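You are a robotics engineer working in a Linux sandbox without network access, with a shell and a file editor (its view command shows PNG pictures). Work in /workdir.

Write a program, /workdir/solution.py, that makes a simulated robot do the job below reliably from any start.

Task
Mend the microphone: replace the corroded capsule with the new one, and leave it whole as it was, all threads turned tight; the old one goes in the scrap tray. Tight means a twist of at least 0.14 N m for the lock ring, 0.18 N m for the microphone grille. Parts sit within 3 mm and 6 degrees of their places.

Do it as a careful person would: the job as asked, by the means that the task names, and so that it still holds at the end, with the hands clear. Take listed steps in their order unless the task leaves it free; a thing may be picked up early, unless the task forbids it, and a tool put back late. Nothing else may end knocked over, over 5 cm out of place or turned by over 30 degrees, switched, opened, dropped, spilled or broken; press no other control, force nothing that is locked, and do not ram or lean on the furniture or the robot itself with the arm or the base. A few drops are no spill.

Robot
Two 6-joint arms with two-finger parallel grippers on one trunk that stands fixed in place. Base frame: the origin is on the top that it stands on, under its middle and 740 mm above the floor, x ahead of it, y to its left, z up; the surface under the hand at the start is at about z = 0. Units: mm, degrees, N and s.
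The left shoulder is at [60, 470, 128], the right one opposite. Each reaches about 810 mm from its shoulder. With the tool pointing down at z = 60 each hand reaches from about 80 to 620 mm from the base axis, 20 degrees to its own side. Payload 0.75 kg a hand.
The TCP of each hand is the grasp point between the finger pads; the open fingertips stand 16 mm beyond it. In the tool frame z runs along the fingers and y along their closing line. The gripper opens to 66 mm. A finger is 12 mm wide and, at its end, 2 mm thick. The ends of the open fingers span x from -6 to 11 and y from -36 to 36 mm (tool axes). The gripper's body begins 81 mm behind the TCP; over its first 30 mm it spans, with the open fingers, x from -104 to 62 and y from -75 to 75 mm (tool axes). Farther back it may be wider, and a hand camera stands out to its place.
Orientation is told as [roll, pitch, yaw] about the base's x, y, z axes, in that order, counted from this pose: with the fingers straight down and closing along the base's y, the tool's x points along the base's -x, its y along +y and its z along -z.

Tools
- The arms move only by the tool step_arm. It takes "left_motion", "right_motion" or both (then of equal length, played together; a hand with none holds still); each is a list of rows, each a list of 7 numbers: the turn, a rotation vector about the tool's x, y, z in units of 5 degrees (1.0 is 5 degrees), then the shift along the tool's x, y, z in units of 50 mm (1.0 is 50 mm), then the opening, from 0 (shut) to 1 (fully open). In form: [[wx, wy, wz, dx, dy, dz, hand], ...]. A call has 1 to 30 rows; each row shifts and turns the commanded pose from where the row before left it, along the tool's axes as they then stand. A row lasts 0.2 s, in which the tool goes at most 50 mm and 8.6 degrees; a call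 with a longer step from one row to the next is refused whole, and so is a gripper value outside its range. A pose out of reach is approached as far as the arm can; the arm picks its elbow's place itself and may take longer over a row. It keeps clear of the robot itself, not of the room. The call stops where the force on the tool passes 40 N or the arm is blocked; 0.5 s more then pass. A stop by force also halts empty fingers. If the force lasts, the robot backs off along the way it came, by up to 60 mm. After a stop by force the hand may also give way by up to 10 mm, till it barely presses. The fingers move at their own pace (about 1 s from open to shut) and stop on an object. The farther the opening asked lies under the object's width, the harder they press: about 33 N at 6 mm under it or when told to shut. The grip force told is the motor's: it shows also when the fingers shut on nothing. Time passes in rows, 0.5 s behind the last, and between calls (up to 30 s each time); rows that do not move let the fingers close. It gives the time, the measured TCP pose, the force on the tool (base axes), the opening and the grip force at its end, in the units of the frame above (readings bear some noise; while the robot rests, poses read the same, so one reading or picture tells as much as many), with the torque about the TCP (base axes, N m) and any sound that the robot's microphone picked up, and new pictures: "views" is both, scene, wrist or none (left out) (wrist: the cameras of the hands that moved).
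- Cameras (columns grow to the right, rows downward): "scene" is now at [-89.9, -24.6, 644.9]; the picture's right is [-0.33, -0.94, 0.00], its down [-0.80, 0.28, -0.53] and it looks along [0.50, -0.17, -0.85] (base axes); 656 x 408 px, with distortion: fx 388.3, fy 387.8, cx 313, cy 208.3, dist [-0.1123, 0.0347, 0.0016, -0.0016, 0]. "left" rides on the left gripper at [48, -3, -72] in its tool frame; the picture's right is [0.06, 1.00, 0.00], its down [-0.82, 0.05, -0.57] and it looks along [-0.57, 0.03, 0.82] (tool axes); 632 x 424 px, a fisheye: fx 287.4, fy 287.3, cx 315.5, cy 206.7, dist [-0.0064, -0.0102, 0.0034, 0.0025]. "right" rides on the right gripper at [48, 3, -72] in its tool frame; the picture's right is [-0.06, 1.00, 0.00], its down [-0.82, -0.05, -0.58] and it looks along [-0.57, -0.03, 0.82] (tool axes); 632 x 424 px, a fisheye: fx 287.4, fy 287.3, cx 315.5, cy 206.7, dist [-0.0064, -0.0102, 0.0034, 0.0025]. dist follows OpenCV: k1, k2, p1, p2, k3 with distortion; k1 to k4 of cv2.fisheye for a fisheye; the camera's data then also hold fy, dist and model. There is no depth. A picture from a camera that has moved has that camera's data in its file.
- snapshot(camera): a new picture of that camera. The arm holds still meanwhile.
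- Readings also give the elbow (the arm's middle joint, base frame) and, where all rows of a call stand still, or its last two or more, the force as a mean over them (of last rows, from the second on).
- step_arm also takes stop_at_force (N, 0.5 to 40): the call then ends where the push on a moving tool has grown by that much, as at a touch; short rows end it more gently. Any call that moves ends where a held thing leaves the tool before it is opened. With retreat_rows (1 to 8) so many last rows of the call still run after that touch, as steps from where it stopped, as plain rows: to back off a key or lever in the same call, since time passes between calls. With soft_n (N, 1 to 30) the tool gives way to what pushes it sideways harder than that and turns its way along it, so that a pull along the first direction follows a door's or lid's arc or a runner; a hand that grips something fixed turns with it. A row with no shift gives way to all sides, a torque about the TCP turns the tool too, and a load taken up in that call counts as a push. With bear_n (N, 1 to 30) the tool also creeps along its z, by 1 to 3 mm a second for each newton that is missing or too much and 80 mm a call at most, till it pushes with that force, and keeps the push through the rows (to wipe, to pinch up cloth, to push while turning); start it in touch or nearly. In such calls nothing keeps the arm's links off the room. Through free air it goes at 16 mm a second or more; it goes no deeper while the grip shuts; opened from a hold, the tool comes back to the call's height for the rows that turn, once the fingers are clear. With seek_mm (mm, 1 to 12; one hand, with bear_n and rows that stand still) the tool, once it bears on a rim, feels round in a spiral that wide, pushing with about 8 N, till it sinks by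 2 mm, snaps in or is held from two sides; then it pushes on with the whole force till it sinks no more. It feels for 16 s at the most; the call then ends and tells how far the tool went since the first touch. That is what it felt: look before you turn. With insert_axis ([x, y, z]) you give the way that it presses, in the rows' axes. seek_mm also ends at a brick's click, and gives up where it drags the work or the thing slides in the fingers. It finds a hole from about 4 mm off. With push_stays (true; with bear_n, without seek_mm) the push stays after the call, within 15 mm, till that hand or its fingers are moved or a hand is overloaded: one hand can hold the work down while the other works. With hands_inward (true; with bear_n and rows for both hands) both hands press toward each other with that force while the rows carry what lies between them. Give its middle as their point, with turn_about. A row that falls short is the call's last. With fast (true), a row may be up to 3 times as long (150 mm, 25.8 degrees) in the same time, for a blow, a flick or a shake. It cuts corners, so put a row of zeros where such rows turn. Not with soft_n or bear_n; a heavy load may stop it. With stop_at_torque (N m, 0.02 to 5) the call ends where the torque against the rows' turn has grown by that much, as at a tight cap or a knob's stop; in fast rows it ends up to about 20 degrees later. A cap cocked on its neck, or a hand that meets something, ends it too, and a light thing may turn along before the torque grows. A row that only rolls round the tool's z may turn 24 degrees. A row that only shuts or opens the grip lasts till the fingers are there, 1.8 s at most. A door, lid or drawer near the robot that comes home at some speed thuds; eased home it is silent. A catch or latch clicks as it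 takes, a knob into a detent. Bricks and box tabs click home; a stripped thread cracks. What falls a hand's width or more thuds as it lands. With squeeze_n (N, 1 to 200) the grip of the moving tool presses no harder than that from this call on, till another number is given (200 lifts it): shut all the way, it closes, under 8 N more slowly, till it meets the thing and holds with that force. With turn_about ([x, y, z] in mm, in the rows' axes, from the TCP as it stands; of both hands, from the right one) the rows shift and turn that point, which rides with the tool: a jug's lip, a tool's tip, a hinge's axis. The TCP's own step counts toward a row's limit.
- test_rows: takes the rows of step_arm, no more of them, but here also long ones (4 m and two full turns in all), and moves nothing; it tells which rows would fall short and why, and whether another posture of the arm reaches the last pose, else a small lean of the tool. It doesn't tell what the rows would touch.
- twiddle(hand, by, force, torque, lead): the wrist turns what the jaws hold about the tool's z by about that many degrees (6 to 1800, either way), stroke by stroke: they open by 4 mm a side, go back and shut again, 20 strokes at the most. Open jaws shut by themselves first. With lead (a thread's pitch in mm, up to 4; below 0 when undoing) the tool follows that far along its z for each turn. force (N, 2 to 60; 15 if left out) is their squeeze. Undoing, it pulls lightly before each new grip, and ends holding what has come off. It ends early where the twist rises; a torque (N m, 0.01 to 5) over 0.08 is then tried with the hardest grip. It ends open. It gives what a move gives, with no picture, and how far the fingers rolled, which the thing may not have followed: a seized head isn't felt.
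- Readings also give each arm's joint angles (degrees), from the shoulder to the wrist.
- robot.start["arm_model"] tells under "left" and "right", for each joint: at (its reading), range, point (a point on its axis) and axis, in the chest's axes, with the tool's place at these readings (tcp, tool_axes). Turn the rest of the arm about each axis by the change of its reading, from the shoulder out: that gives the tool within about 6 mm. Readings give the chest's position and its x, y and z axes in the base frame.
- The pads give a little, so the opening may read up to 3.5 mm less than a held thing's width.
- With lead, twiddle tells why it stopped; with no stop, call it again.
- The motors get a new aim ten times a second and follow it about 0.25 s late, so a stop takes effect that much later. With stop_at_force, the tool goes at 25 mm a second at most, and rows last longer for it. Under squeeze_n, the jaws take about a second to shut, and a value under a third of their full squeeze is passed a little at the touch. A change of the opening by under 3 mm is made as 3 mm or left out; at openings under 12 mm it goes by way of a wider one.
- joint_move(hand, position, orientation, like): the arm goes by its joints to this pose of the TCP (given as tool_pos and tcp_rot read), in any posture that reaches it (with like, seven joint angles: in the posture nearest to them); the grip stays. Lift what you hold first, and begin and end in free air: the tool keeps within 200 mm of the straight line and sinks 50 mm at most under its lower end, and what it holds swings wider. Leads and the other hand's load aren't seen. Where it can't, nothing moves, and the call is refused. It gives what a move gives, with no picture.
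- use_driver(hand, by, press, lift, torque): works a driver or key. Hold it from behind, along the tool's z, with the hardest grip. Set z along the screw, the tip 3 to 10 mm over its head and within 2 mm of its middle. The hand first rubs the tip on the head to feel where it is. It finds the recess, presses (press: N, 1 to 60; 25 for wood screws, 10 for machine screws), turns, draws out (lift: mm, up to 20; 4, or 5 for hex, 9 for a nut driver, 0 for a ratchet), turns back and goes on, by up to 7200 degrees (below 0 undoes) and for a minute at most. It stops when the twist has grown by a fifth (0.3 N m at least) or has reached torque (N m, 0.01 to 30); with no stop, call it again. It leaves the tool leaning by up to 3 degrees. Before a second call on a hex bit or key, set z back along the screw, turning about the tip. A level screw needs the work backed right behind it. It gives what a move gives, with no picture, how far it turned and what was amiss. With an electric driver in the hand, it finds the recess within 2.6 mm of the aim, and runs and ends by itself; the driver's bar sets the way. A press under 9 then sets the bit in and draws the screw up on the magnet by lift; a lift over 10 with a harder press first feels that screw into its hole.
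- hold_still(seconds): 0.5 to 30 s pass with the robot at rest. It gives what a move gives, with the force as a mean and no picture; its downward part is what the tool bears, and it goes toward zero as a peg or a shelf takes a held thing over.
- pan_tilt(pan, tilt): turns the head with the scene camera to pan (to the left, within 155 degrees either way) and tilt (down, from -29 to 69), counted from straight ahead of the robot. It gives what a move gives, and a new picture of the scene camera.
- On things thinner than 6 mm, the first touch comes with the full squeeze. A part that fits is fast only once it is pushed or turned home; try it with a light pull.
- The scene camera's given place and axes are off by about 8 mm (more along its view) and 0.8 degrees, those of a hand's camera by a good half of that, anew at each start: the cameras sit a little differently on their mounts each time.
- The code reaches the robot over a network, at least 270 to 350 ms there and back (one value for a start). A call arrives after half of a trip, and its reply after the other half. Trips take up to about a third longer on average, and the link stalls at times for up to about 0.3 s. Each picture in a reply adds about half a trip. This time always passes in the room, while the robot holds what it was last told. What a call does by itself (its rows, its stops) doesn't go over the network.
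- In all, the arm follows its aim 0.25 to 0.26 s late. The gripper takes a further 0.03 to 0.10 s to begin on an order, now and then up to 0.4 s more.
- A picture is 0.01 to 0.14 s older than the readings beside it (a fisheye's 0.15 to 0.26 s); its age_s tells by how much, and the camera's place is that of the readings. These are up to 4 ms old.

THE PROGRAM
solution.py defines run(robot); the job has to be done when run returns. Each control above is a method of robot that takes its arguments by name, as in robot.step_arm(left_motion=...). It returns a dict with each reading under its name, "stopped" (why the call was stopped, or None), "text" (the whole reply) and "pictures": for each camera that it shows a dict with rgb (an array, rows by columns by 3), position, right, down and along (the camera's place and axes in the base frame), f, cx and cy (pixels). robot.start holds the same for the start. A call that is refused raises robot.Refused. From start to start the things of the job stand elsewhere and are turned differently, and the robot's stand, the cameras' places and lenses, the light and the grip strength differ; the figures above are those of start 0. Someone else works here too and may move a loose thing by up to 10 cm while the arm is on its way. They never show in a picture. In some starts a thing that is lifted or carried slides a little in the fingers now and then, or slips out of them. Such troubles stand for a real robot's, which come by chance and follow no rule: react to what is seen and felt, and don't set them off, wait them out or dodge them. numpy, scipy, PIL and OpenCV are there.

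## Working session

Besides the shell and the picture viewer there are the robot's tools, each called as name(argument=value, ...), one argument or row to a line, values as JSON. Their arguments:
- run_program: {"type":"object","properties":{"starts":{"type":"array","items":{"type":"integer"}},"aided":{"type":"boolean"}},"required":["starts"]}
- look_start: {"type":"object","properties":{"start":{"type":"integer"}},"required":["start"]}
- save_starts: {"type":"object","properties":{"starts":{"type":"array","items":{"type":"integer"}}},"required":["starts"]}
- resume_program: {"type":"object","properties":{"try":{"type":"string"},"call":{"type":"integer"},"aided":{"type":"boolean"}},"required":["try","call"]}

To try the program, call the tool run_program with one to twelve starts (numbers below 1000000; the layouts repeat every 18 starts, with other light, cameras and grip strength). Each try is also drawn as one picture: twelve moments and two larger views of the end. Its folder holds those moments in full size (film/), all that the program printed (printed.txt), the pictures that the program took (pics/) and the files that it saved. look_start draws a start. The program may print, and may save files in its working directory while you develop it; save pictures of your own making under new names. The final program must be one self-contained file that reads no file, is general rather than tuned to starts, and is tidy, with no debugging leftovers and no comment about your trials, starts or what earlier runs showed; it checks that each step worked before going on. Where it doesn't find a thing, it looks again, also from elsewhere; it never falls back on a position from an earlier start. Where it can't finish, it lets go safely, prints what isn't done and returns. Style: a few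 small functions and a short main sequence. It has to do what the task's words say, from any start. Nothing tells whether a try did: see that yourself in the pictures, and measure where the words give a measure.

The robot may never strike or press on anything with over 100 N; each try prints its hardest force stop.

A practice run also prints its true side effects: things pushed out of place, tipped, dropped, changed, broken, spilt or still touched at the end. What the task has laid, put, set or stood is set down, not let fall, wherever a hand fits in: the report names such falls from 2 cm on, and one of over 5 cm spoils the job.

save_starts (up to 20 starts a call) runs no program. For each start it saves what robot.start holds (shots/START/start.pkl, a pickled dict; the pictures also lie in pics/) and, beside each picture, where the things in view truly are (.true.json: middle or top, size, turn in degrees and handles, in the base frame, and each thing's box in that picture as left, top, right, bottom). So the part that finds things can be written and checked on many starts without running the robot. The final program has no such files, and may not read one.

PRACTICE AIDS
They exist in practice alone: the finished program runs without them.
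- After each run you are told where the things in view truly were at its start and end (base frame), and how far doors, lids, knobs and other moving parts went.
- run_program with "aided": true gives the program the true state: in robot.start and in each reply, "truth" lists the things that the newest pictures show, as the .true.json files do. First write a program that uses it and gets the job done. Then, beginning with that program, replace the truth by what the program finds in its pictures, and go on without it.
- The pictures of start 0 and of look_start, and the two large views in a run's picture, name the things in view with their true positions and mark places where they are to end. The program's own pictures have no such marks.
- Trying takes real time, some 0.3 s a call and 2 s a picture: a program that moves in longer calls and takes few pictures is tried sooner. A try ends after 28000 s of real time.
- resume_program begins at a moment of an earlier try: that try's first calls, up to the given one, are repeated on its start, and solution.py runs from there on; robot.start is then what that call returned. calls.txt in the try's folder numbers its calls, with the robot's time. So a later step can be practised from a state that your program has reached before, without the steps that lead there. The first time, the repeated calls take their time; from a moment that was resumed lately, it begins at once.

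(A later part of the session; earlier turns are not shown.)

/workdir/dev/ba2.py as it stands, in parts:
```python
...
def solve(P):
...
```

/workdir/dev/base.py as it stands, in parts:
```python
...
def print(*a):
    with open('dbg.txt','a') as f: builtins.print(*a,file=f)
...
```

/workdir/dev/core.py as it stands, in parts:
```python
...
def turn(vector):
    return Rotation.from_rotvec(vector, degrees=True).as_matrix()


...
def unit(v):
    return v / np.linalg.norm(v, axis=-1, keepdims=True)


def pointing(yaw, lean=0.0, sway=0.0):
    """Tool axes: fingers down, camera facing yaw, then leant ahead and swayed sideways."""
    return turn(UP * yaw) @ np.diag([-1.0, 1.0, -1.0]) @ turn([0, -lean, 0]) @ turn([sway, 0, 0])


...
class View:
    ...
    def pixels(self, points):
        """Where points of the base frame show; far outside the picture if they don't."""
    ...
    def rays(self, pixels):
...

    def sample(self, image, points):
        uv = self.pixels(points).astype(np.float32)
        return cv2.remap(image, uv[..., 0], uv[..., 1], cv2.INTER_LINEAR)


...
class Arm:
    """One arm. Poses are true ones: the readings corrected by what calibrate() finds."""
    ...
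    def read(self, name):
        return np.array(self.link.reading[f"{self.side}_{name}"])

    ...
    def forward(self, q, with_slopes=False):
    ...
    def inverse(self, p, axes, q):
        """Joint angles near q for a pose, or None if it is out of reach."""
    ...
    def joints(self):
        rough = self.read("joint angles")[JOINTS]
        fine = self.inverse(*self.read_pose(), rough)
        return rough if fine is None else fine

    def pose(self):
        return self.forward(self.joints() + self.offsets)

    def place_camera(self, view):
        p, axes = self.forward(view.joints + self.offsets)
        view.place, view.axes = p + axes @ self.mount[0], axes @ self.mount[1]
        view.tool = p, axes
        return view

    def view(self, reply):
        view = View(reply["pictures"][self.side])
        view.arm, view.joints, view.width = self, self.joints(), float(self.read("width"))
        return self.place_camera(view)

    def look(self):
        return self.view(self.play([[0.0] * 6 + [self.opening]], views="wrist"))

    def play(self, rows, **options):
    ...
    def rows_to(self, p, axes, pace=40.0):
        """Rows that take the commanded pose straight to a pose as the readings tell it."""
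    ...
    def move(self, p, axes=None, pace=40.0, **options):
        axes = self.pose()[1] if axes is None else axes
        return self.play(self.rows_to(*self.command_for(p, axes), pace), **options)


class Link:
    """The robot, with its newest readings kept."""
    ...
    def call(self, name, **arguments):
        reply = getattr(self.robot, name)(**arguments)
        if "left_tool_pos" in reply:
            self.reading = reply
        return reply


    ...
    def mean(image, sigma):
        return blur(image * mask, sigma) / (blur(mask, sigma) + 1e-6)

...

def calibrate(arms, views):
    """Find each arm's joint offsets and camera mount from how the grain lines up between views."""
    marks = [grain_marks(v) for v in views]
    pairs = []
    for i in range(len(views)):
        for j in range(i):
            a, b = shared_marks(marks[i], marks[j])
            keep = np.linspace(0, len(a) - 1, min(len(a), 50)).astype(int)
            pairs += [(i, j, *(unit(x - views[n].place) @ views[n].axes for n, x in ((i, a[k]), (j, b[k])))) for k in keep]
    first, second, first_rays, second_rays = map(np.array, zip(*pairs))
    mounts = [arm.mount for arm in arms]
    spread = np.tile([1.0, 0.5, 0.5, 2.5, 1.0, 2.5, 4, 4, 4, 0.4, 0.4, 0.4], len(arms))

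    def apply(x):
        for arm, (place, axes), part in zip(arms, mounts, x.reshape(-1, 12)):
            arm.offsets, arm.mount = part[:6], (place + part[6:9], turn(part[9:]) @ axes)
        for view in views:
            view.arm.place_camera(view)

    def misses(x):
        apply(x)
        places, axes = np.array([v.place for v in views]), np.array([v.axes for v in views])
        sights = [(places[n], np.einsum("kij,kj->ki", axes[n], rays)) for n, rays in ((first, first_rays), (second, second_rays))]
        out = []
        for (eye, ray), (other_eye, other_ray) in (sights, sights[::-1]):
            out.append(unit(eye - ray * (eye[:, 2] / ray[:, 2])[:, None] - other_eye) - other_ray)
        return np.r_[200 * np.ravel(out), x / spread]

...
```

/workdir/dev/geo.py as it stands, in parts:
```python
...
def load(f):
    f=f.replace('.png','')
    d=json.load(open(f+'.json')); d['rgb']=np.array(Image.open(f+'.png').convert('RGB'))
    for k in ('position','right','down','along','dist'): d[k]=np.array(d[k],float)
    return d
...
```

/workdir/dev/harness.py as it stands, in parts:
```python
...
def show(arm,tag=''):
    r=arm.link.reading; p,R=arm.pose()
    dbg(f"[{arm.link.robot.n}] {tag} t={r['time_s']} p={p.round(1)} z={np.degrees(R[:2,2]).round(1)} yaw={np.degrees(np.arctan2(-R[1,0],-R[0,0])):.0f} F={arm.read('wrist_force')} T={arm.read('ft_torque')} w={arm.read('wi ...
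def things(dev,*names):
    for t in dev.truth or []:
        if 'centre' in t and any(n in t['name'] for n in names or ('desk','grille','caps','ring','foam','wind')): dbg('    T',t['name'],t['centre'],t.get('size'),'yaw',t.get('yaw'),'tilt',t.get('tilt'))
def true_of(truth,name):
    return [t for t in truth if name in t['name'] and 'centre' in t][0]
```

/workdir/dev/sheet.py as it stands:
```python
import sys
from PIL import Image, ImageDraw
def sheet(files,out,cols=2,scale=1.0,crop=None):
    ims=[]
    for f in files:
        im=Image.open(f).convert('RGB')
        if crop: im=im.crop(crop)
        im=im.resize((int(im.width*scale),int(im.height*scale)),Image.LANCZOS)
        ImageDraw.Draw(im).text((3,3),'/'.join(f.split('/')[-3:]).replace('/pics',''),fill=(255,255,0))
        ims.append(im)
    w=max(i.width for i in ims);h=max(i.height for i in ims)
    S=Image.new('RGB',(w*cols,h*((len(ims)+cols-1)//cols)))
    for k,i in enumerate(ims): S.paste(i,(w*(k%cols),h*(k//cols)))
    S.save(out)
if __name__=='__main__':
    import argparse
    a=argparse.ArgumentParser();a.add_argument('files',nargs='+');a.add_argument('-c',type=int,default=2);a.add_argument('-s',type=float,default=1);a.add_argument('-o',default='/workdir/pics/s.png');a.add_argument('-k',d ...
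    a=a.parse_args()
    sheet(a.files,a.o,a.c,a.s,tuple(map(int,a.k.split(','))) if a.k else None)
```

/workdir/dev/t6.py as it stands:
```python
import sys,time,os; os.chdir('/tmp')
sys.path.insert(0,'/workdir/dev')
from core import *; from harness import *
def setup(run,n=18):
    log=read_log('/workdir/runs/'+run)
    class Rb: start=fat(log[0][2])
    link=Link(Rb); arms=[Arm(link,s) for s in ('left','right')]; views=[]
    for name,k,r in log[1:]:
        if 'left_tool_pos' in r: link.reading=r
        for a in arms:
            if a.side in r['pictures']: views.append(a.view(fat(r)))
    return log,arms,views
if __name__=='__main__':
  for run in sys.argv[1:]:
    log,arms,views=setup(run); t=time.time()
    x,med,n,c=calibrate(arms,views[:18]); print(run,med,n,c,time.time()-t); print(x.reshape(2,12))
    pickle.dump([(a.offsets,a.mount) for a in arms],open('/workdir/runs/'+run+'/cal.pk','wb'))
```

View /workdir/pics/s.png

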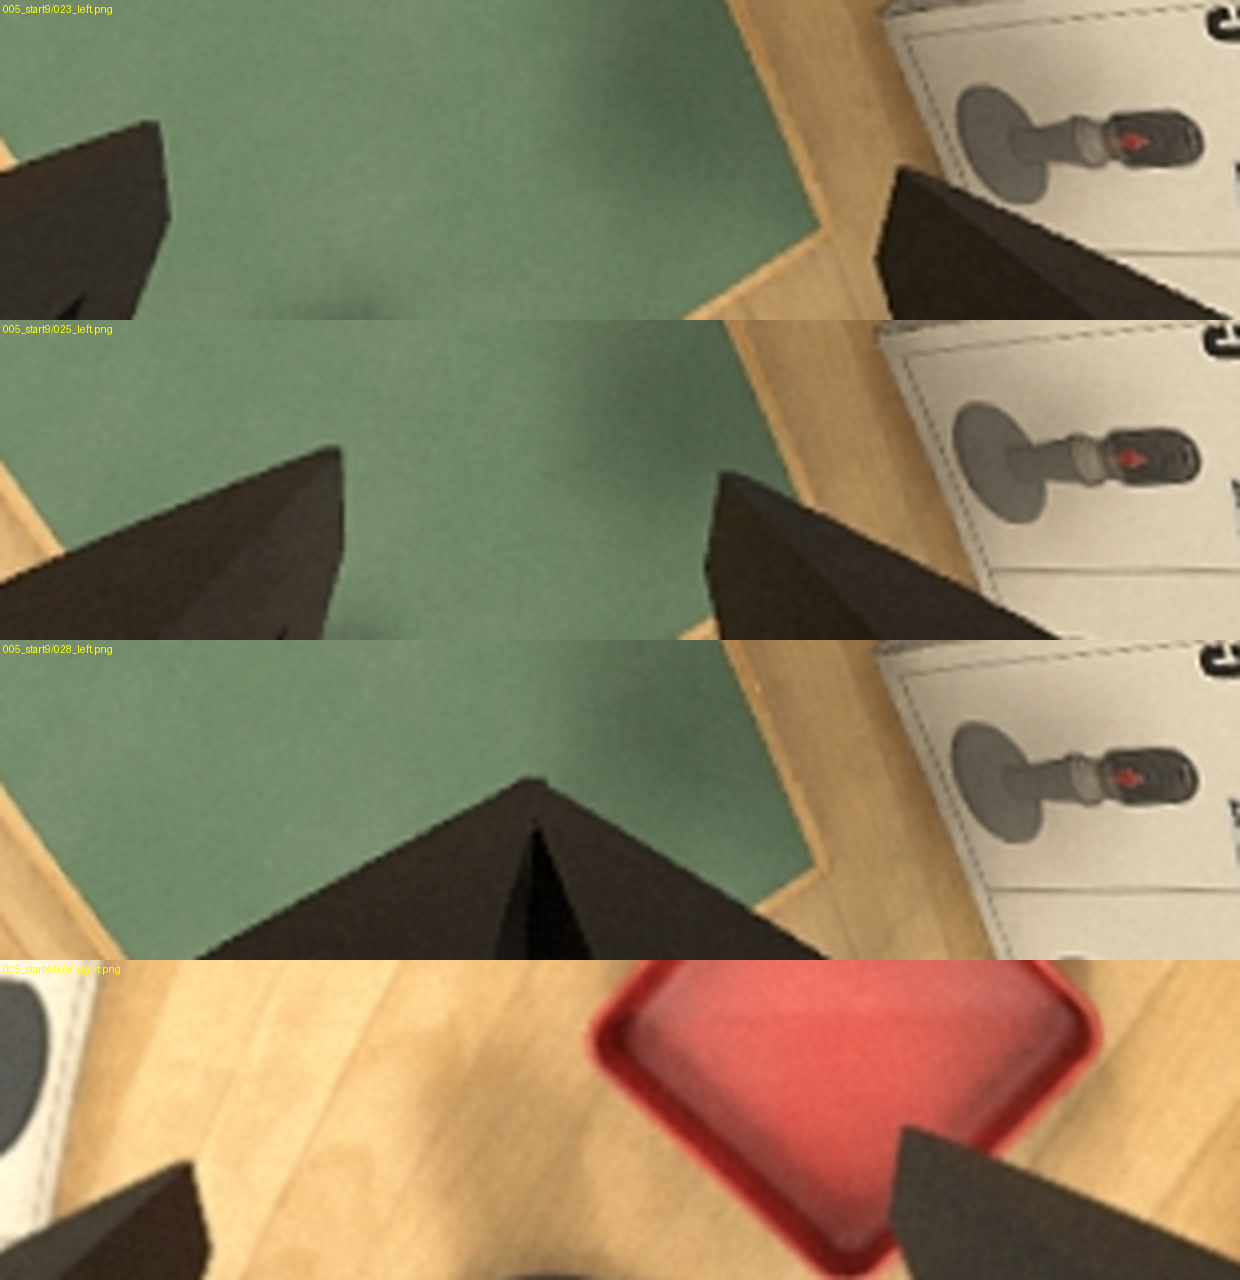

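```bash
cd /workdir; python3 - <<'EOF'
s=open('dev/core.py').read()
s=s.replace('''def calibrate(arms, views):''','''def fingertip_corners(views):
    """Pixels of the two open fingertips' near corners, which stay put while all else changes."""
    light = np.percentile([v.rgb.max(2) for v in views], 70, axis=0).astype(np.float32)
    light = cv2.resize(light, None, fx=4, fy=4, interpolation=cv2.INTER_CUBIC)
    corners = []
    for side in (-1, 1):
        guess = views[0].pixels(views[0].tool[0] + views[0].tool[1] @ (FINGERTIP * [1, side, 1]))
        left, top = np.maximum(4 * (guess - 75), 0).astype(int)
        patch = light[top:top + 600, left:left + 600]
        dark = patch < np.mean(np.percentile(patch, [3, 55]))
        outline = max(cv2.findContours(dark.astype(np.uint8), cv2.RETR_EXTERNAL, cv2.CHAIN_APPROX_NONE)[0], key=cv2.contourArea)
        outline = (outline[:, 0] + [left, top] + 0.5) / 4 - 0.5
        tip = outline[np.argmin(outline @ [0.6 * side, 1])]
        reach, inner = np.linalg.norm(outline - tip, axis=1), (outline - tip) @ [side, -0.6] < 0
        lines = [cv2.fitLine(outline[part].astype(np.float32), cv2.DIST_HUBER, 0, 0.01, 0.01).ravel()
                 for part in (inner & (reach > 3) & (reach < 17), ~inner & (reach > 6) & (reach < 35))]
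        along = np.linalg.solve(np.c_[lines[0][:2], -lines[1][:2]], lines[1][2:] - lines[0][2:])[0]
        corners.append(lines[0][2:] + along * lines[0][:2])
    return np.array(corners)


def calibrate(arms, views):''').replace("PLAY =","FINGERTIP = np.array([6.0, 33.0, 16.0])\nPLAY =")
open('dev/core.py','w').write(s)
EOF
cat > dev/t7.py <<'EOF'
from t6 import *
for run in sys.argv[1:]:
    log,arms,views=setup(run); cal=pickle.load(open('/workdir/runs/'+run+'/cal.pk','rb'))
    for a,(o,m) in zip(arms,cal):
        vs=[v for v in views[:18] if v.arm is a]; c=fingertip_corners(vs); nom=a.mount
        a.offsets,a.mount=o,m; v=a.place_camera(vs[0]); r=v.rays(c)@v.tool[1]; C=m[0]
        # same x,z ; y apart by width
        f=lambda x: np.r_[np.cross(unit(turn([0,0,x[3]])@np.array([x[0],x[1]-v.width/2,x[2]])-C),r[0]),np.cross(unit(turn([0,0,x[3]])@np.array([x[0],x[1]+v.width/2,x[2]])-C),r[1])]*300
        o2=least_squares(f,[6,0,16,0]); print(run,a.side,c.ravel(),'tip',o2.x,'w',v.width,'dmount',m[0]-nom[0],'z with nominal mount',round(o2.x[2]-(m[0]-nom[0])[2],1))
EOF
python3 dev/t7.py 005_start{2,9,14,4}
```

```text
005_start2 left [215.36 154.24 401.55 162.31] tip [ 9.08  0.83 16.12 -0.44] w 65.9 dmount [ 4.27  3.02 -1.54] z with nominal mount 17.7
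005_start2 right [214.44 147.4  410.82 135.09] tip [ 8.63  0.16 15.52 -0.49] w 65.9 dmount [-5.82  1.12 -0.15] z with nominal mount 15.7
005_start9 left [224.08 153.99 409.63 165.38] tip [ 8.91  0.85 15.65  0.28] w 66.0 dmount [ 3.23  2.31 -2.18] z with nominal mount 17.8
005_start9 right [199.79 152.7  396.99 139.18] tip [ 8.33  0.35 15.69 -0.02] w 66.0 dmount [-4.01  4.83  1.59] z with nominal mount 14.1
005_start14 left [205.1  142.05 413.63 152.97] tip [ 8.63  0.46 16.08  0.23] w 66.0 dmount [-6.3   1.48  7.06] z with nominal mount 9.0
005_start14 right [226.67 146.91 418.21 135.57] tip [ 8.87  0.23 16.03 -0.47] w 66.0 dmount [-2.77 -1.85 -1.94] z with nominal mount 18.0
005_start4 left [227.43 141.97 399.99 151.28] tip [ 8.27  0.1  15.19 -0.19] w 66.0 dmount [  5.54   1.44 -15.4 ] z with nominal mount 30.6
005_start4 right [231.83 173.66 410.18 164.96] tip [ 9.04  0.65 15.28 -0.1 ] w 66.0 dmount [ 8.51 -0.86 -4.88] z with nominal mount 20.2
```

```bash
cd /workdir; python3 - <<'EOF'
s=open('dev/core.py').read()
s=s.replace("FINGERTIP = np.array([6.0, 33.0, 16.0])","FINGERTIPS = np.array([[8.7, -32.6, 15.8], [8.7, 33.4, 15.8]])")
s=s.replace("for side in (-1, 1):\n        guess = views[0].pixels(views[0].tool[0] + views[0].tool[1] @ (FINGERTIP * [1, side, 1]))","for side, guess in zip((-1, 1), views[0].pixels(views[0].in_hand(FINGERTIPS))):")
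s=s.replace("    def sample(self, image, points):","    def in_hand(self, points):\n        return self.tool[0] + points @ self.tool[1].T\n\n    def sample(self, image, points):")
s=s.replace("    mounts = [arm.mount for arm in arms]\n","    own = [[v for v in views if v.arm is arm] for arm in arms]\n    tips = [(vs[0], fingertip_corners(vs)) for vs in own]\n    mounts = [arm.mount for arm in arms]\n")
s=s.replace("return np.r_[200 * np.ravel(out), x / spread]","return np.r_[200 * np.ravel(out), np.ravel([v.pixels(v.in_hand(FINGERTIPS)) - seen for v, seen in tips]), x / spread]")
s+='''

SURVEY=[(200,220,280,-90,0,0),(250,170,230,-20,-15,0),(280,170,240,-165,-10,0),(300,290,140,-130,0,0),(130,290,130,-70,-10,0),(170,200,250,-90,-35,0),(200,190,230,-90,0,25),(220,250,220,-90,20,-25),(220,230,260,-120,-15,-20)]
def both(link,arms,rows,**o):
    n=max(map(len,rows)); rows=[r+[[0.0]*6+[a.opening]]*(n-len(r)) for a,r in zip(arms,rows)]
    return link.call('step_arm',**{a.side+'_motion':r for a,r in zip(arms,rows)},**o)
'''
open('dev/core.py','w').write(s)
EOF
cat > dev/ex.py <<'EOF'
from core import *; from harness import *
def begin(robot,replay=None,upto=0):
    dev=Dev(robot,replay,upto); link=Link(dev); arms=[Arm(link,s) for s in ('left','right')]; views=[]
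    for x,y,z,yaw,lean,sway in SURVEY:
        both(link,arms,[a.rows_to(np.array([x,y*a.sign,z],float),pointing(yaw*a.sign,lean,sway*a.sign)) for a in arms])
        r=both(link,arms,[[[0.0]*6+[1.0]]]*2,views='wrist'); views+=[a.view(r) for a in arms]
    key='/workdir/dev/cache_%s.pk'%abs(int(dev.start['pictures']['left']['rgb'].sum()))
    if os.path.exists(key):
        for a,(o,m) in zip(arms,pickle.load(open(key,'rb'))): a.offsets,a.mount=o,m
        for v in views: v.arm.place_camera(v)
    else:
        dbg(calibrate(arms,views)[:3]); pickle.dump([(a.offsets,a.mount) for a in arms],open(key,'wb'))
    both(link,arms,[a.rows_to(np.array([230,330*a.sign,260],float),pointing(-70*a.sign)) for a in arms])
    return dev,link,arms,views
def settle(A,p,R,n=3,gain=.7):
    p=np.array(p,float); A.move(p,R)
    for i in range(n):
        qt=A.inverse(p,R,A.joints()+A.offsets)-A.offsets; e=qt-A.joints(); qc=A.inverse(*A.aim,qt)
        d=A.pose()[0]-p
        if np.hypot(*d[:2])<.5 and abs(d[2])<1.5: break
        A.play(A.rows_to(*A.forward(qc+e*gain)))
def grip(A,op,**k): return A.play([[0.0]*6+[float(op)]],**k)
def seen(dev,A,cam='scene'):
    dev.snapshot(camera=cam); things(dev)
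EOF
cat > solution.py <<'EOF'
import sys; sys.path.insert(0,'/workdir/dev')
from ex import *
def run(robot):
    dev,link,(L,R),views=begin(robot)
    m=np.array(true_of(dev.start['truth'],'desk')['centre'])*[1,1,0]
    A=L; Rr=pointing(-75)
    settle(A,m+[0,0,200],Rr); show(A,'above'); A.look()
    settle(A,m+[0,0,138],Rr); show(A,'around'); A.look()
    for i in range(3):
        link.call('twiddle',hand='left',by=-360,force=15,lead=-2); show(A,'twiddle'); seen(dev,A); dev.snapshot(camera='left')
EOF
```

```text
(no output)
```

run_program(
  starts=[2],
  aided=true,
)

```text
start 2: the program ran to its end; ended at 252 s after 38 calls; force stops 0; side effects: none; picture: runs/006_start2/film.png
truly, at the start (base frame, mm): desk microphone middle [176.0, 15.0, 60.0], turned -108.0 degrees; new capsule middle [225.0, 170.0, 29.0], turned -90.0 degrees; microphone grille middle [176.0, 15.0, 134.0], turned -108.0 degrees; scrap tray top [229.0, -184.0, 4.0], turned -71.0 degrees; scrap tray middle [229.0, -184.0, 15.0], turned -71.0 degrees; microphone board middle [285.0, 220.0, 11.0], turned -90.0 degrees; microphone leaflet middle [571.0, -28.0, 133.0], turned -95.0 degrees; blue plug middle [449.0, 296.0, 15.0], turned 49.0 degrees; blue plug middle [487.0, 296.0, 15.0], turned 42.0 degrees; red plug middle [521.0, 296.0, 15.0], turned 42.0 degrees; teal t-shirt middle [522.0, -352.0, 44.0], its own corners (two of the hem, then the upper outer ends) [[428.0, -360.0, 4.0], [532.0, -334.0, 2.0], [441.0, -481.0, 12.0], [453.0, -293.0, 1.0]], the middle of its top edge [632.0, -384.0, 4.0], 12% lying open; red plug middle [559.0, 296.0, 15.0], turned 76.0 degrees; blue patch lead middle [468.0, 393.0, 11.0]
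truly, at the end (base frame, mm): desk microphone middle [175.0, 15.0, 60.0], turned -108.0 degrees; new capsule middle [225.0, 170.0, 29.0], turned -90.0 degrees; microphone grille middle [175.0, 15.0, 136.0], turned 90.0 degrees; scrap tray top [229.0, -184.0, 4.0], turned -71.0 degrees; scrap tray middle [229.0, -184.0, 15.0], turned -71.0 degrees; microphone board middle [285.0, 220.0, 11.0], turned -90.0 degrees; teal t-shirt middle [522.0, -352.0, 44.0], its own corners (two of the hem, then the upper outer ends) [[428.0, -360.0, 4.0], [532.0, -334.0, 2.0], [441.0, -481.0, 12.0], [453.0, -293.0, 1.0]], the middle of its top edge [632.0, -384.0, 4.0], 12% lying open; microphone leaflet middle [571.0, -28.0, 133.0], turned -95.0 degrees; blue plug middle [449.0, 296.0, 15.0], turned 49.0 degrees; blue plug middle [487.0, 296.0, 15.0], turned 42.0 degrees
```

```bash
cd /workdir; cat runs/006_start2/dbg.txt | sed 's/  */ /g' | head -36; python3 dev/sheet.py $(ls runs/006_start2/pics/*left.png | tail -5) $(ls runs/006_start2/pics/*scene.png | tail -1) -c 2 -s 1
```

```text
(array([-0.41, -0.16, -0.18, 1.76, 0.26, -1.95, 4.33, 3.13, -1.52, -0.19, 0.26, -0.03, 0.1 , -0.52, 0.48, -0.98, 0.15, -2. , -5.83, 1.65, 0.2 , 0.34, 0.27, 0.23]), np.float64(0.2154554162529021), 5971)
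[23] above t=58.8 p=[176.1 14.5 201.9] z=[0.3 0.1] yaw=-75 F=[-0.9 1.7 0.9] T=[0.16 0.08 0. ] w=65.9 g=0.1 
[28] around t=64.5 p=[175.1 17.2 137.1] z=[-0.2 0.5] yaw=-75 F=[-1.4 4.6 -0.3] T=[-0.16 0. 0.01] w=65.9 g=0.1 
[30] twiddle t=118.2 p=[174.6 12.4 134.8] z=[-1.5 1.3] yaw=96 F=[ 2. -7.3 3.3] T=[ 0.15 -0.05 -0.07] w=50.5 g=13.6 the arm has no room for the strokes ['fingers rolled: -246.0', 'strokes: 6', 'stopped: the arm has no room for the strokes']
 T desk microphone [175.0, 15.0, 60.0] [124.0, 124.0, 120.0] yaw -108.0 tilt 0
 T new capsule [225.0, 170.0, 29.0] [26.0, 26.0, 36.0] yaw -90.0 tilt 0
 T microphone grille [175.0, 15.0, 135.0] [52.0, 52.0, 68.0] yaw 118.0 tilt 0
[33] twiddle t=188.0 p=[174.3 14.3 138.8] z=[-2.3 1.2] yaw=87 F=[-0.4 5.3 -0.7] T=[-0.14 -0.09 0.01] w=65.9 g=0.0 ['fingers rolled: -114.0', 'strokes: 4']
 T desk microphone [175.0, 15.0, 60.0] [124.0, 124.0, 120.0] yaw -108.0 tilt 0
 T new capsule [225.0, 170.0, 29.0] [26.0, 26.0, 36.0] yaw -90.0 tilt 0
 T microphone grille [175.0, 15.0, 135.0] [52.0, 52.0, 68.0] yaw -134.0 tilt 0
[36] twiddle t=251.0 p=[174.7 13.5 139.7] z=[-2.1 1.5] yaw=98 F=[ 1.6 -3.3 1. ] T=[ 0.15 -0.04 0. ] w=64.8 g=0.1 ['fingers rolled: -230.0', 'strokes: 5']
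 T desk microphone [175.0, 15.0, 60.0] [124.0, 124.0, 120.0] yaw -108.0 tilt 0
 T new capsule [225.0, 170.0, 29.0] [26.0, 26.0, 36.0] yaw -90.0 tilt 0
 T microphone grille [175.0, 15.0, 136.0] [52.0, 52.0, 68.0] yaw 90.0 tilt 0
```

View /workdir/pics/s.png

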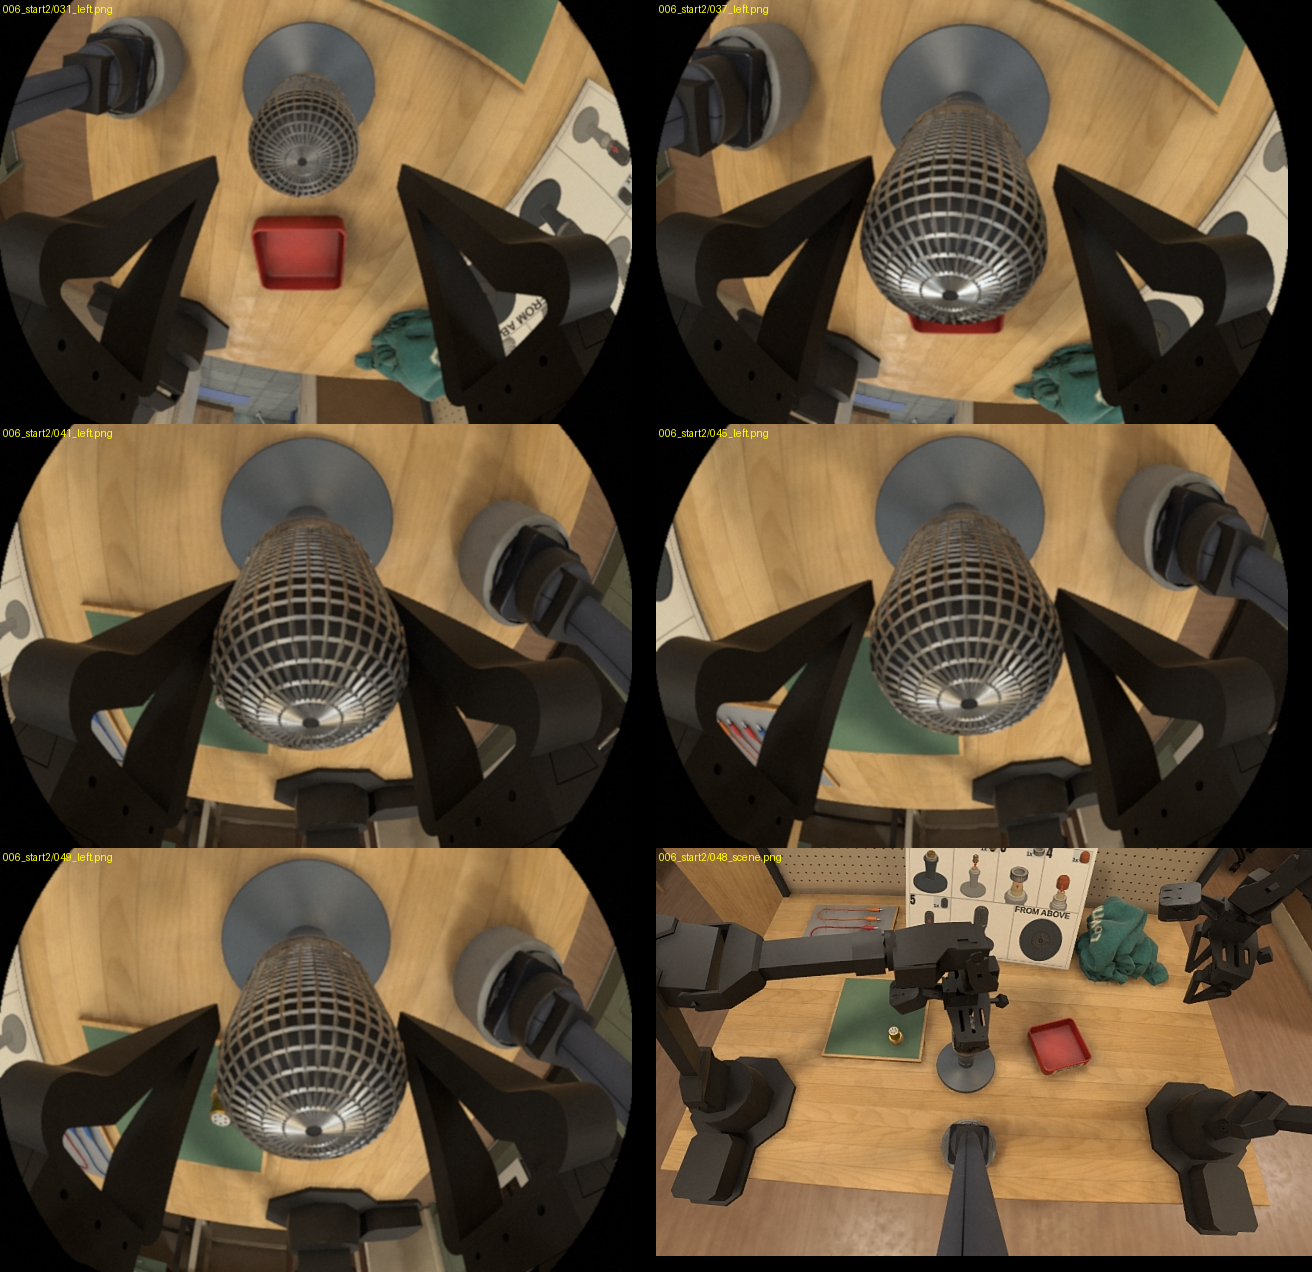

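```bash
cd /workdir; cat >> dev/ex.py <<'EOF'
def roll(A,deg,dz=0,step=20,**k):
    n=int(np.ceil(abs(deg)/step)); p,R=A.aim; A.aim=(p+R[:,2]*dz,R@turn([0,0,deg]))
    return A.play([[0,0,deg/n/5,0,0,dz/n/50,A.opening]]*n,**k)
def shift(A,v,n=1,**k):
    p,R=A.aim; return A.play(A.rows_to(p+np.array(v,float),R,pace=np.linalg.norm(v)/n+.01),**k)
def roll_to(A,q6,**k): return roll(A,-(q6-A.joints()[5])*(1 if A.side=='left' else -1),**k)
EOF
cat > solution.py <<'EOF'
import sys; sys.path.insert(0,'/workdir/dev')
from ex import *
def run(robot):
    dev,link,(L,R),views=begin(robot,'006_start2',29)
    m=np.array(true_of(dev.start['truth'],'desk')['centre'])*[1,1,0]
    A=L; Rr=pointing(-75)
    settle(A,m+[0,0,200],Rr); show(A,'above'); A.look()
    settle(A,m+[0,0,138],Rr); show(A,'around'); A.look()
    for i in range(5):
        roll_to(A,-150); show(A,'wound'); dbg(A.joints())
        grip(A,0,squeeze_n=20); show(A,'grip'); 
        roll(A,-300,-1.2); show(A,'turned'); A.look(); things(dev,'desk','grille','foam','ring','corr')
        shift(A,[0,0,10],2); show(A,'pull');A.look(); things(dev,'desk','grille','foam','ring','corr')
        g=true_of(dev.truth,'grille')['centre'][2]; d=true_of(dev.truth,'desk')['centre'][2]
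        if g-d>81.5: break
        shift(A,[0,0,-10],2); grip(A,1)
    shift(A,[0,0,70],5); show(A,'lift'); A.look(); seen(dev,A)
EOF
```

```text
(no output)
```

resume_program(
  try="006_start2",
  call=29,
  aided=true,
)

```text
start 2: the program ran to its end; ended at 145 s after 41 calls; force stops 0; side effects: mic grille is still touched; picture: runs/007_start2/film.png
truly, at the start (base frame, mm): desk microphone middle [176.0, 15.0, 60.0], turned -108.0 degrees; new capsule middle [225.0, 170.0, 29.0], turned -90.0 degrees; microphone grille middle [176.0, 15.0, 134.0], turned -108.0 degrees; scrap tray top [229.0, -184.0, 4.0], turned -71.0 degrees; scrap tray middle [229.0, -184.0, 15.0], turned -71.0 degrees; microphone board middle [285.0, 220.0, 11.0], turned -90.0 degrees; microphone leaflet middle [571.0, -28.0, 133.0], turned -95.0 degrees; blue plug middle [449.0, 296.0, 15.0], turned 49.0 degrees; blue plug middle [487.0, 296.0, 15.0], turned 42.0 degrees; red plug middle [521.0, 296.0, 15.0], turned 42.0 degrees; teal t-shirt middle [522.0, -352.0, 44.0], its own corners (two of the hem, then the upper outer ends) [[428.0, -360.0, 4.0], [532.0, -334.0, 2.0], [441.0, -481.0, 12.0], [453.0, -293.0, 1.0]], the middle of its top edge [632.0, -384.0, 4.0], 12% lying open; red plug middle [559.0, 296.0, 15.0], turned 76.0 degrees; blue patch lead middle [468.0, 393.0, 11.0]
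truly, at the end (base frame, mm): desk microphone middle [162.0, 18.0, 60.0], turned -110.0 degrees; new capsule middle [225.0, 170.0, 29.0], turned -90.0 degrees; foam sock middle [169.0, 22.0, 153.0], turned -62.0 degrees; lock ring middle [162.0, 18.0, 119.0], turned -110.0 degrees; microphone grille middle [174.0, 26.0, 215.0], turned 0.0 degrees; corroded capsule middle [163.0, 19.0, 127.0], turned -106.0 degrees; scrap tray top [229.0, -184.0, 4.0], turned -71.0 degrees; scrap tray middle [229.0, -184.0, 15.0], turned -71.0 degrees; microphone board middle [285.0, 220.0, 11.0], turned -90.0 degrees; teal t-shirt middle [522.0, -352.0, 44.0], its own corners (two of the hem, then the upper outer ends) [[428.0, -360.0, 4.0], [532.0, -334.0, 2.0], [441.0, -481.0, 12.0], [453.0, -293.0, 1.0]], the middle of its top edge [632.0, -384.0, 4.0], 12% lying open; microphone leaflet middle [571.0, -28.0, 133.0], turned -95.0 degrees; blue plug middle [449.0, 296.0, 15.0], turned 49.0 degrees
```

```bash
cd /workdir; d=$(ls -d runs/* | tail -1); echo $d; cat $d/dbg.txt | sed 's/  */ /g' | head -66; ls $d/pics; head -3 $d/calls.txt
```

```text
runs/007_start2
[23] above t=58.8 p=[176.1 14.5 201.9] z=[0.3 0.1] yaw=-75 F=[-0.9 1.7 0.9] T=[0.16 0.08 0. ] w=65.9 g=0.1 
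[28] around t=64.5 p=[175.1 17.2 137.1] z=[-0.2 0.5] yaw=-75 F=[-1.4 4.6 -0.3] T=[-0.16 0. 0.01] w=65.9 g=0.1 
[30] wound t=68.4 p=[175.2 17.2 136.8] z=[-0.3 0.5] yaw=133 F=[ 0.3 -2.3 1.8] T=[0.08 0. 0. ] w=65.9 g=0.1 
[ 76.08 23.28 75.51 -1.61 81.85 -149.52]
[31] grip t=70.0 p=[171.8 15.1 137. ] z=[-0.5 0.1] yaw=132 F=[-0.6 0.5 0.6] T=[-0.22 0.14 0.05] w=51.3 g=18.6 
[32] turned t=73.8 p=[169.6 18.8 138. ] z=[-0.7 1.3] yaw=71 F=[-1.9 2. 7.9] T=[ 0.1 0.18 -0.06] w=49.7 g=19.0 
 T desk microphone [169.0, 18.0, 61.0] [124.0, 124.0, 120.0] yaw -114.0 tilt 1
 T microphone grille [169.0, 17.0, 136.0] [52.0, 52.0, 68.0] yaw 176.0 tilt 1
[34] pull t=76.3 p=[169.9 19.9 137.7] z=[-0.7 1.9] yaw=72 F=[ -2.4 9.5 -13.1] T=[-0.27 -0.13 -0.09] w=49.7 g=18.3 
 T desk microphone [169.0, 18.0, 61.0] [124.0, 124.0, 120.0] yaw -114.0 tilt 0
 T microphone grille [170.0, 18.0, 136.0] [52.0, 52.0, 68.0] yaw 177.0 tilt 0
[38] wound t=84.2 p=[174. 17.4 136.7] z=[-0.3 0.8] yaw=133 F=[-0.6 3.5 -0.3] T=[-0.17 0. -0.01] w=65.6 g=0.1 
[ 76.25 23.38 75.37 -1.68 82.17 -149.35]
[39] grip t=85.8 p=[167.1 15.6 136.9] z=[-0.7 0.7] yaw=132 F=[-2.5 3.6 0.4] T=[-0.18 -0.03 0.01] w=51.3 g=19.1 
[40] turned t=89.9 p=[167.1 15.6 137.1] z=[-0.7 0.8] yaw=71 F=[-4. 4.8 -6.1] T=[-0.3 -0.17 -0.05] w=51.3 g=18.8 
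 T desk microphone [168.0, 18.0, 60.0] [124.0, 124.0, 120.0] yaw -114.0 tilt 0
 T microphone grille [168.0, 18.0, 136.0] [52.0, 52.0, 68.0] yaw 102.0 tilt 0
[42] pull t=92.4 p=[168. 18.9 138.5] z=[-0.9 2.1] yaw=72 F=[ -3.1 8.9 -14. ] T=[-0.19 -0.06 -0.05] w=51.3 g=19.2 
 T desk microphone [168.0, 21.0, 61.0] [124.0, 124.0, 120.0] yaw -116.0 tilt 1
 T microphone grille [169.0, 21.0, 137.0] [52.0, 52.0, 68.0] yaw 102.0 tilt 1
[46] wound t=100.3 p=[174. 16.8 136.6] z=[-0.5 0.9] yaw=133 F=[0.8 0. 0.3] T=[ 0.05 -0.04 0.03] w=65.9 g=0.0 
[ 76.19 23.58 75.07 -1.5 82.38 -149.84]
[47] grip t=101.9 p=[169.9 13.9 136.7] z=[-0.4 0.4] yaw=132 F=[-0.3 -7.7 1.4] T=[0.12 0.09 0.04] w=49.7 g=18.7 
[48] turned t=105.8 p=[161.1 14.7 137.4] z=[-1.1 0.8] yaw=70 F=[-4.4 1.7 -6.5] T=[ 0.01 -0.06 -0.01] w=48.9 g=16.2 
 T desk microphone [164.0, 24.0, 61.0] [124.0, 124.0, 120.0] yaw -118.0 tilt 1
 T microphone grille [165.0, 24.0, 137.0] [52.0, 52.0, 68.0] yaw 6.0 tilt 1
[50] pull t=108.2 p=[165.4 18.2 140.3] z=[-1.1 1.8] yaw=71 F=[ -4.2 8.3 -13.4] T=[-0.23 0.06 -0.02] w=48.9 g=16.6 
 T desk microphone [167.0, 25.0, 63.0] [124.0, 124.0, 120.0] yaw -117.0 tilt 3
 T microphone grille [170.0, 29.0, 140.0] [52.0, 52.0, 68.0] yaw 7.0 tilt 3
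[54] wound t=116.9 p=[173.5 17.6 137.4] z=[-0.5 1.2] yaw=132 F=[-0.7 1.7 -1.5] T=[-0.1 0.04 0.05] w=65.9 g=0.0 
[ 76.26 23.56 74.95 -1.57 82.79 -149.97]
[55] grip t=118.4 p=[168.9 15.1 137. ] z=[-0.6 0.8] yaw=132 F=[-0.7 -4.6 0.1] T=[-0.03 0.06 0.04] w=49.7 g=18.5 
[56] turned t=122.3 p=[162.7 15. 139.2] z=[-1. 0.8] yaw=70 F=[-3.7 2.3 -6.7] T=[-0.22 0. -0.02] w=49.7 g=19.2 
 T desk microphone [164.0, 21.0, 62.0] [124.0, 124.0, 120.0] yaw -112.0 tilt 2
 T microphone grille [166.0, 24.0, 139.0] [52.0, 52.0, 68.0] yaw 177.0 tilt 2
[58] pull t=124.8 p=[165.5 18.7 141.6] z=[-1. 1.9] yaw=71 F=[ -3.6 8.8 -13.9] T=[-0.17 0.04 0.02] w=49.7 g=18.4 
 T desk microphone [166.0, 23.0, 64.0] [124.0, 124.0, 120.0] yaw -112.0 tilt 4
 T microphone grille [170.0, 28.0, 141.0] [52.0, 52.0, 68.0] yaw 178.0 tilt 4
[62] wound t=132.4 p=[173.4 17. 138.8] z=[-0.3 1. ] yaw=133 F=[ 0. -2.2 -0.9] T=[-0.11 -0.05 -0.01] w=65.6 g=0.1 
[ 76.35 23.45 74.85 -1.72 82.75 -149.56]
[63] grip t=134.1 p=[165.4 14.2 139. ] z=[-0.9 0.6] yaw=132 F=[-2.8 -2. 0.2] T=[-0.08 -0.14 0.08] w=50.0 g=19.2 
[64] turned t=138.0 p=[162.4 14.8 141.4] z=[-1. 0.8] yaw=71 F=[-2.5 -0.6 -0.1] T=[-0.1 0.09 0. ] w=49.7 g=18.2 
 T desk microphone [162.0, 18.0, 60.0] [124.0, 124.0, 120.0] yaw -110.0 tilt 0
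 T microphone grille [166.0, 23.0, 140.0] [52.0, 52.0, 68.0] yaw 0.0 tilt 6
[66] pull t=140.5 p=[163.4 15. 147.7] z=[-0.9 1.1] yaw=71 F=[-2.2 2.5 -3.8] T=[-0.15 0.06 -0.01] w=49.7 g=18.2 
 T desk microphone [162.0, 18.0, 60.0] [124.0, 124.0, 120.0] yaw -110.0 tilt 0
 T microphone grille [166.0, 23.0, 146.0] [52.0, 52.0, 68.0] yaw 0.0 tilt 6
[68] lift t=143.5 p=[170.9 18. 215.6] z=[-0.5 1.4] yaw=72 F=[-1.1 3.5 -4.3] T=[-0.12 0. -0.01] w=49.7 g=18.1 
 T desk microphone [162.0, 18.0, 60.0] [124.0, 124.0, 120.0] yaw -110.0 tilt 0
 T new capsule [225.0, 170.0, 29.0] [26.0, 26.0, 36.0] yaw -90.0 tilt 0
 T foam sock [169.0, 22.0, 153.0] [36.0, 36.0, 30.0] yaw -62.0 tilt 28
 T lock ring [162.0, 18.0, 119.0] [38.0, 38.0, 15.0] yaw -110.0 tilt 0
 T microphone grille [174.0, 26.0, 215.0] [52.0, 52.0, 68.0] yaw 0.0 tilt 5
 T corroded capsule [163.0, 19.0, 127.0] [26.0, 26.0, 36.0] yaw -106.0 tilt 0
038_left.json
038_left.png
043_left.json
043_left.png
046_left.json
046_left.png
054_left.json
054_left.png
056_left.json
056_left.png
065_left.json
065_left.png
067_left.json
067_left.png
075_left.json
075_left.png
077_left.json
077_left.png
084_left.json
084_left.png
087_left.json
087_left.png
089_left.json
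089_left.png
090_scene.json
090_scene.png
1 3.2 s step_arm
2 4.2 s step_arm
3 7.2 s step_arm
```

```bash
cd /workdir; python3 dev/sheet.py runs/007_start2/pics/{043_left,084_left,089_left,090_scene}.png -c 2 -s 1
```

```text
(no output)
```

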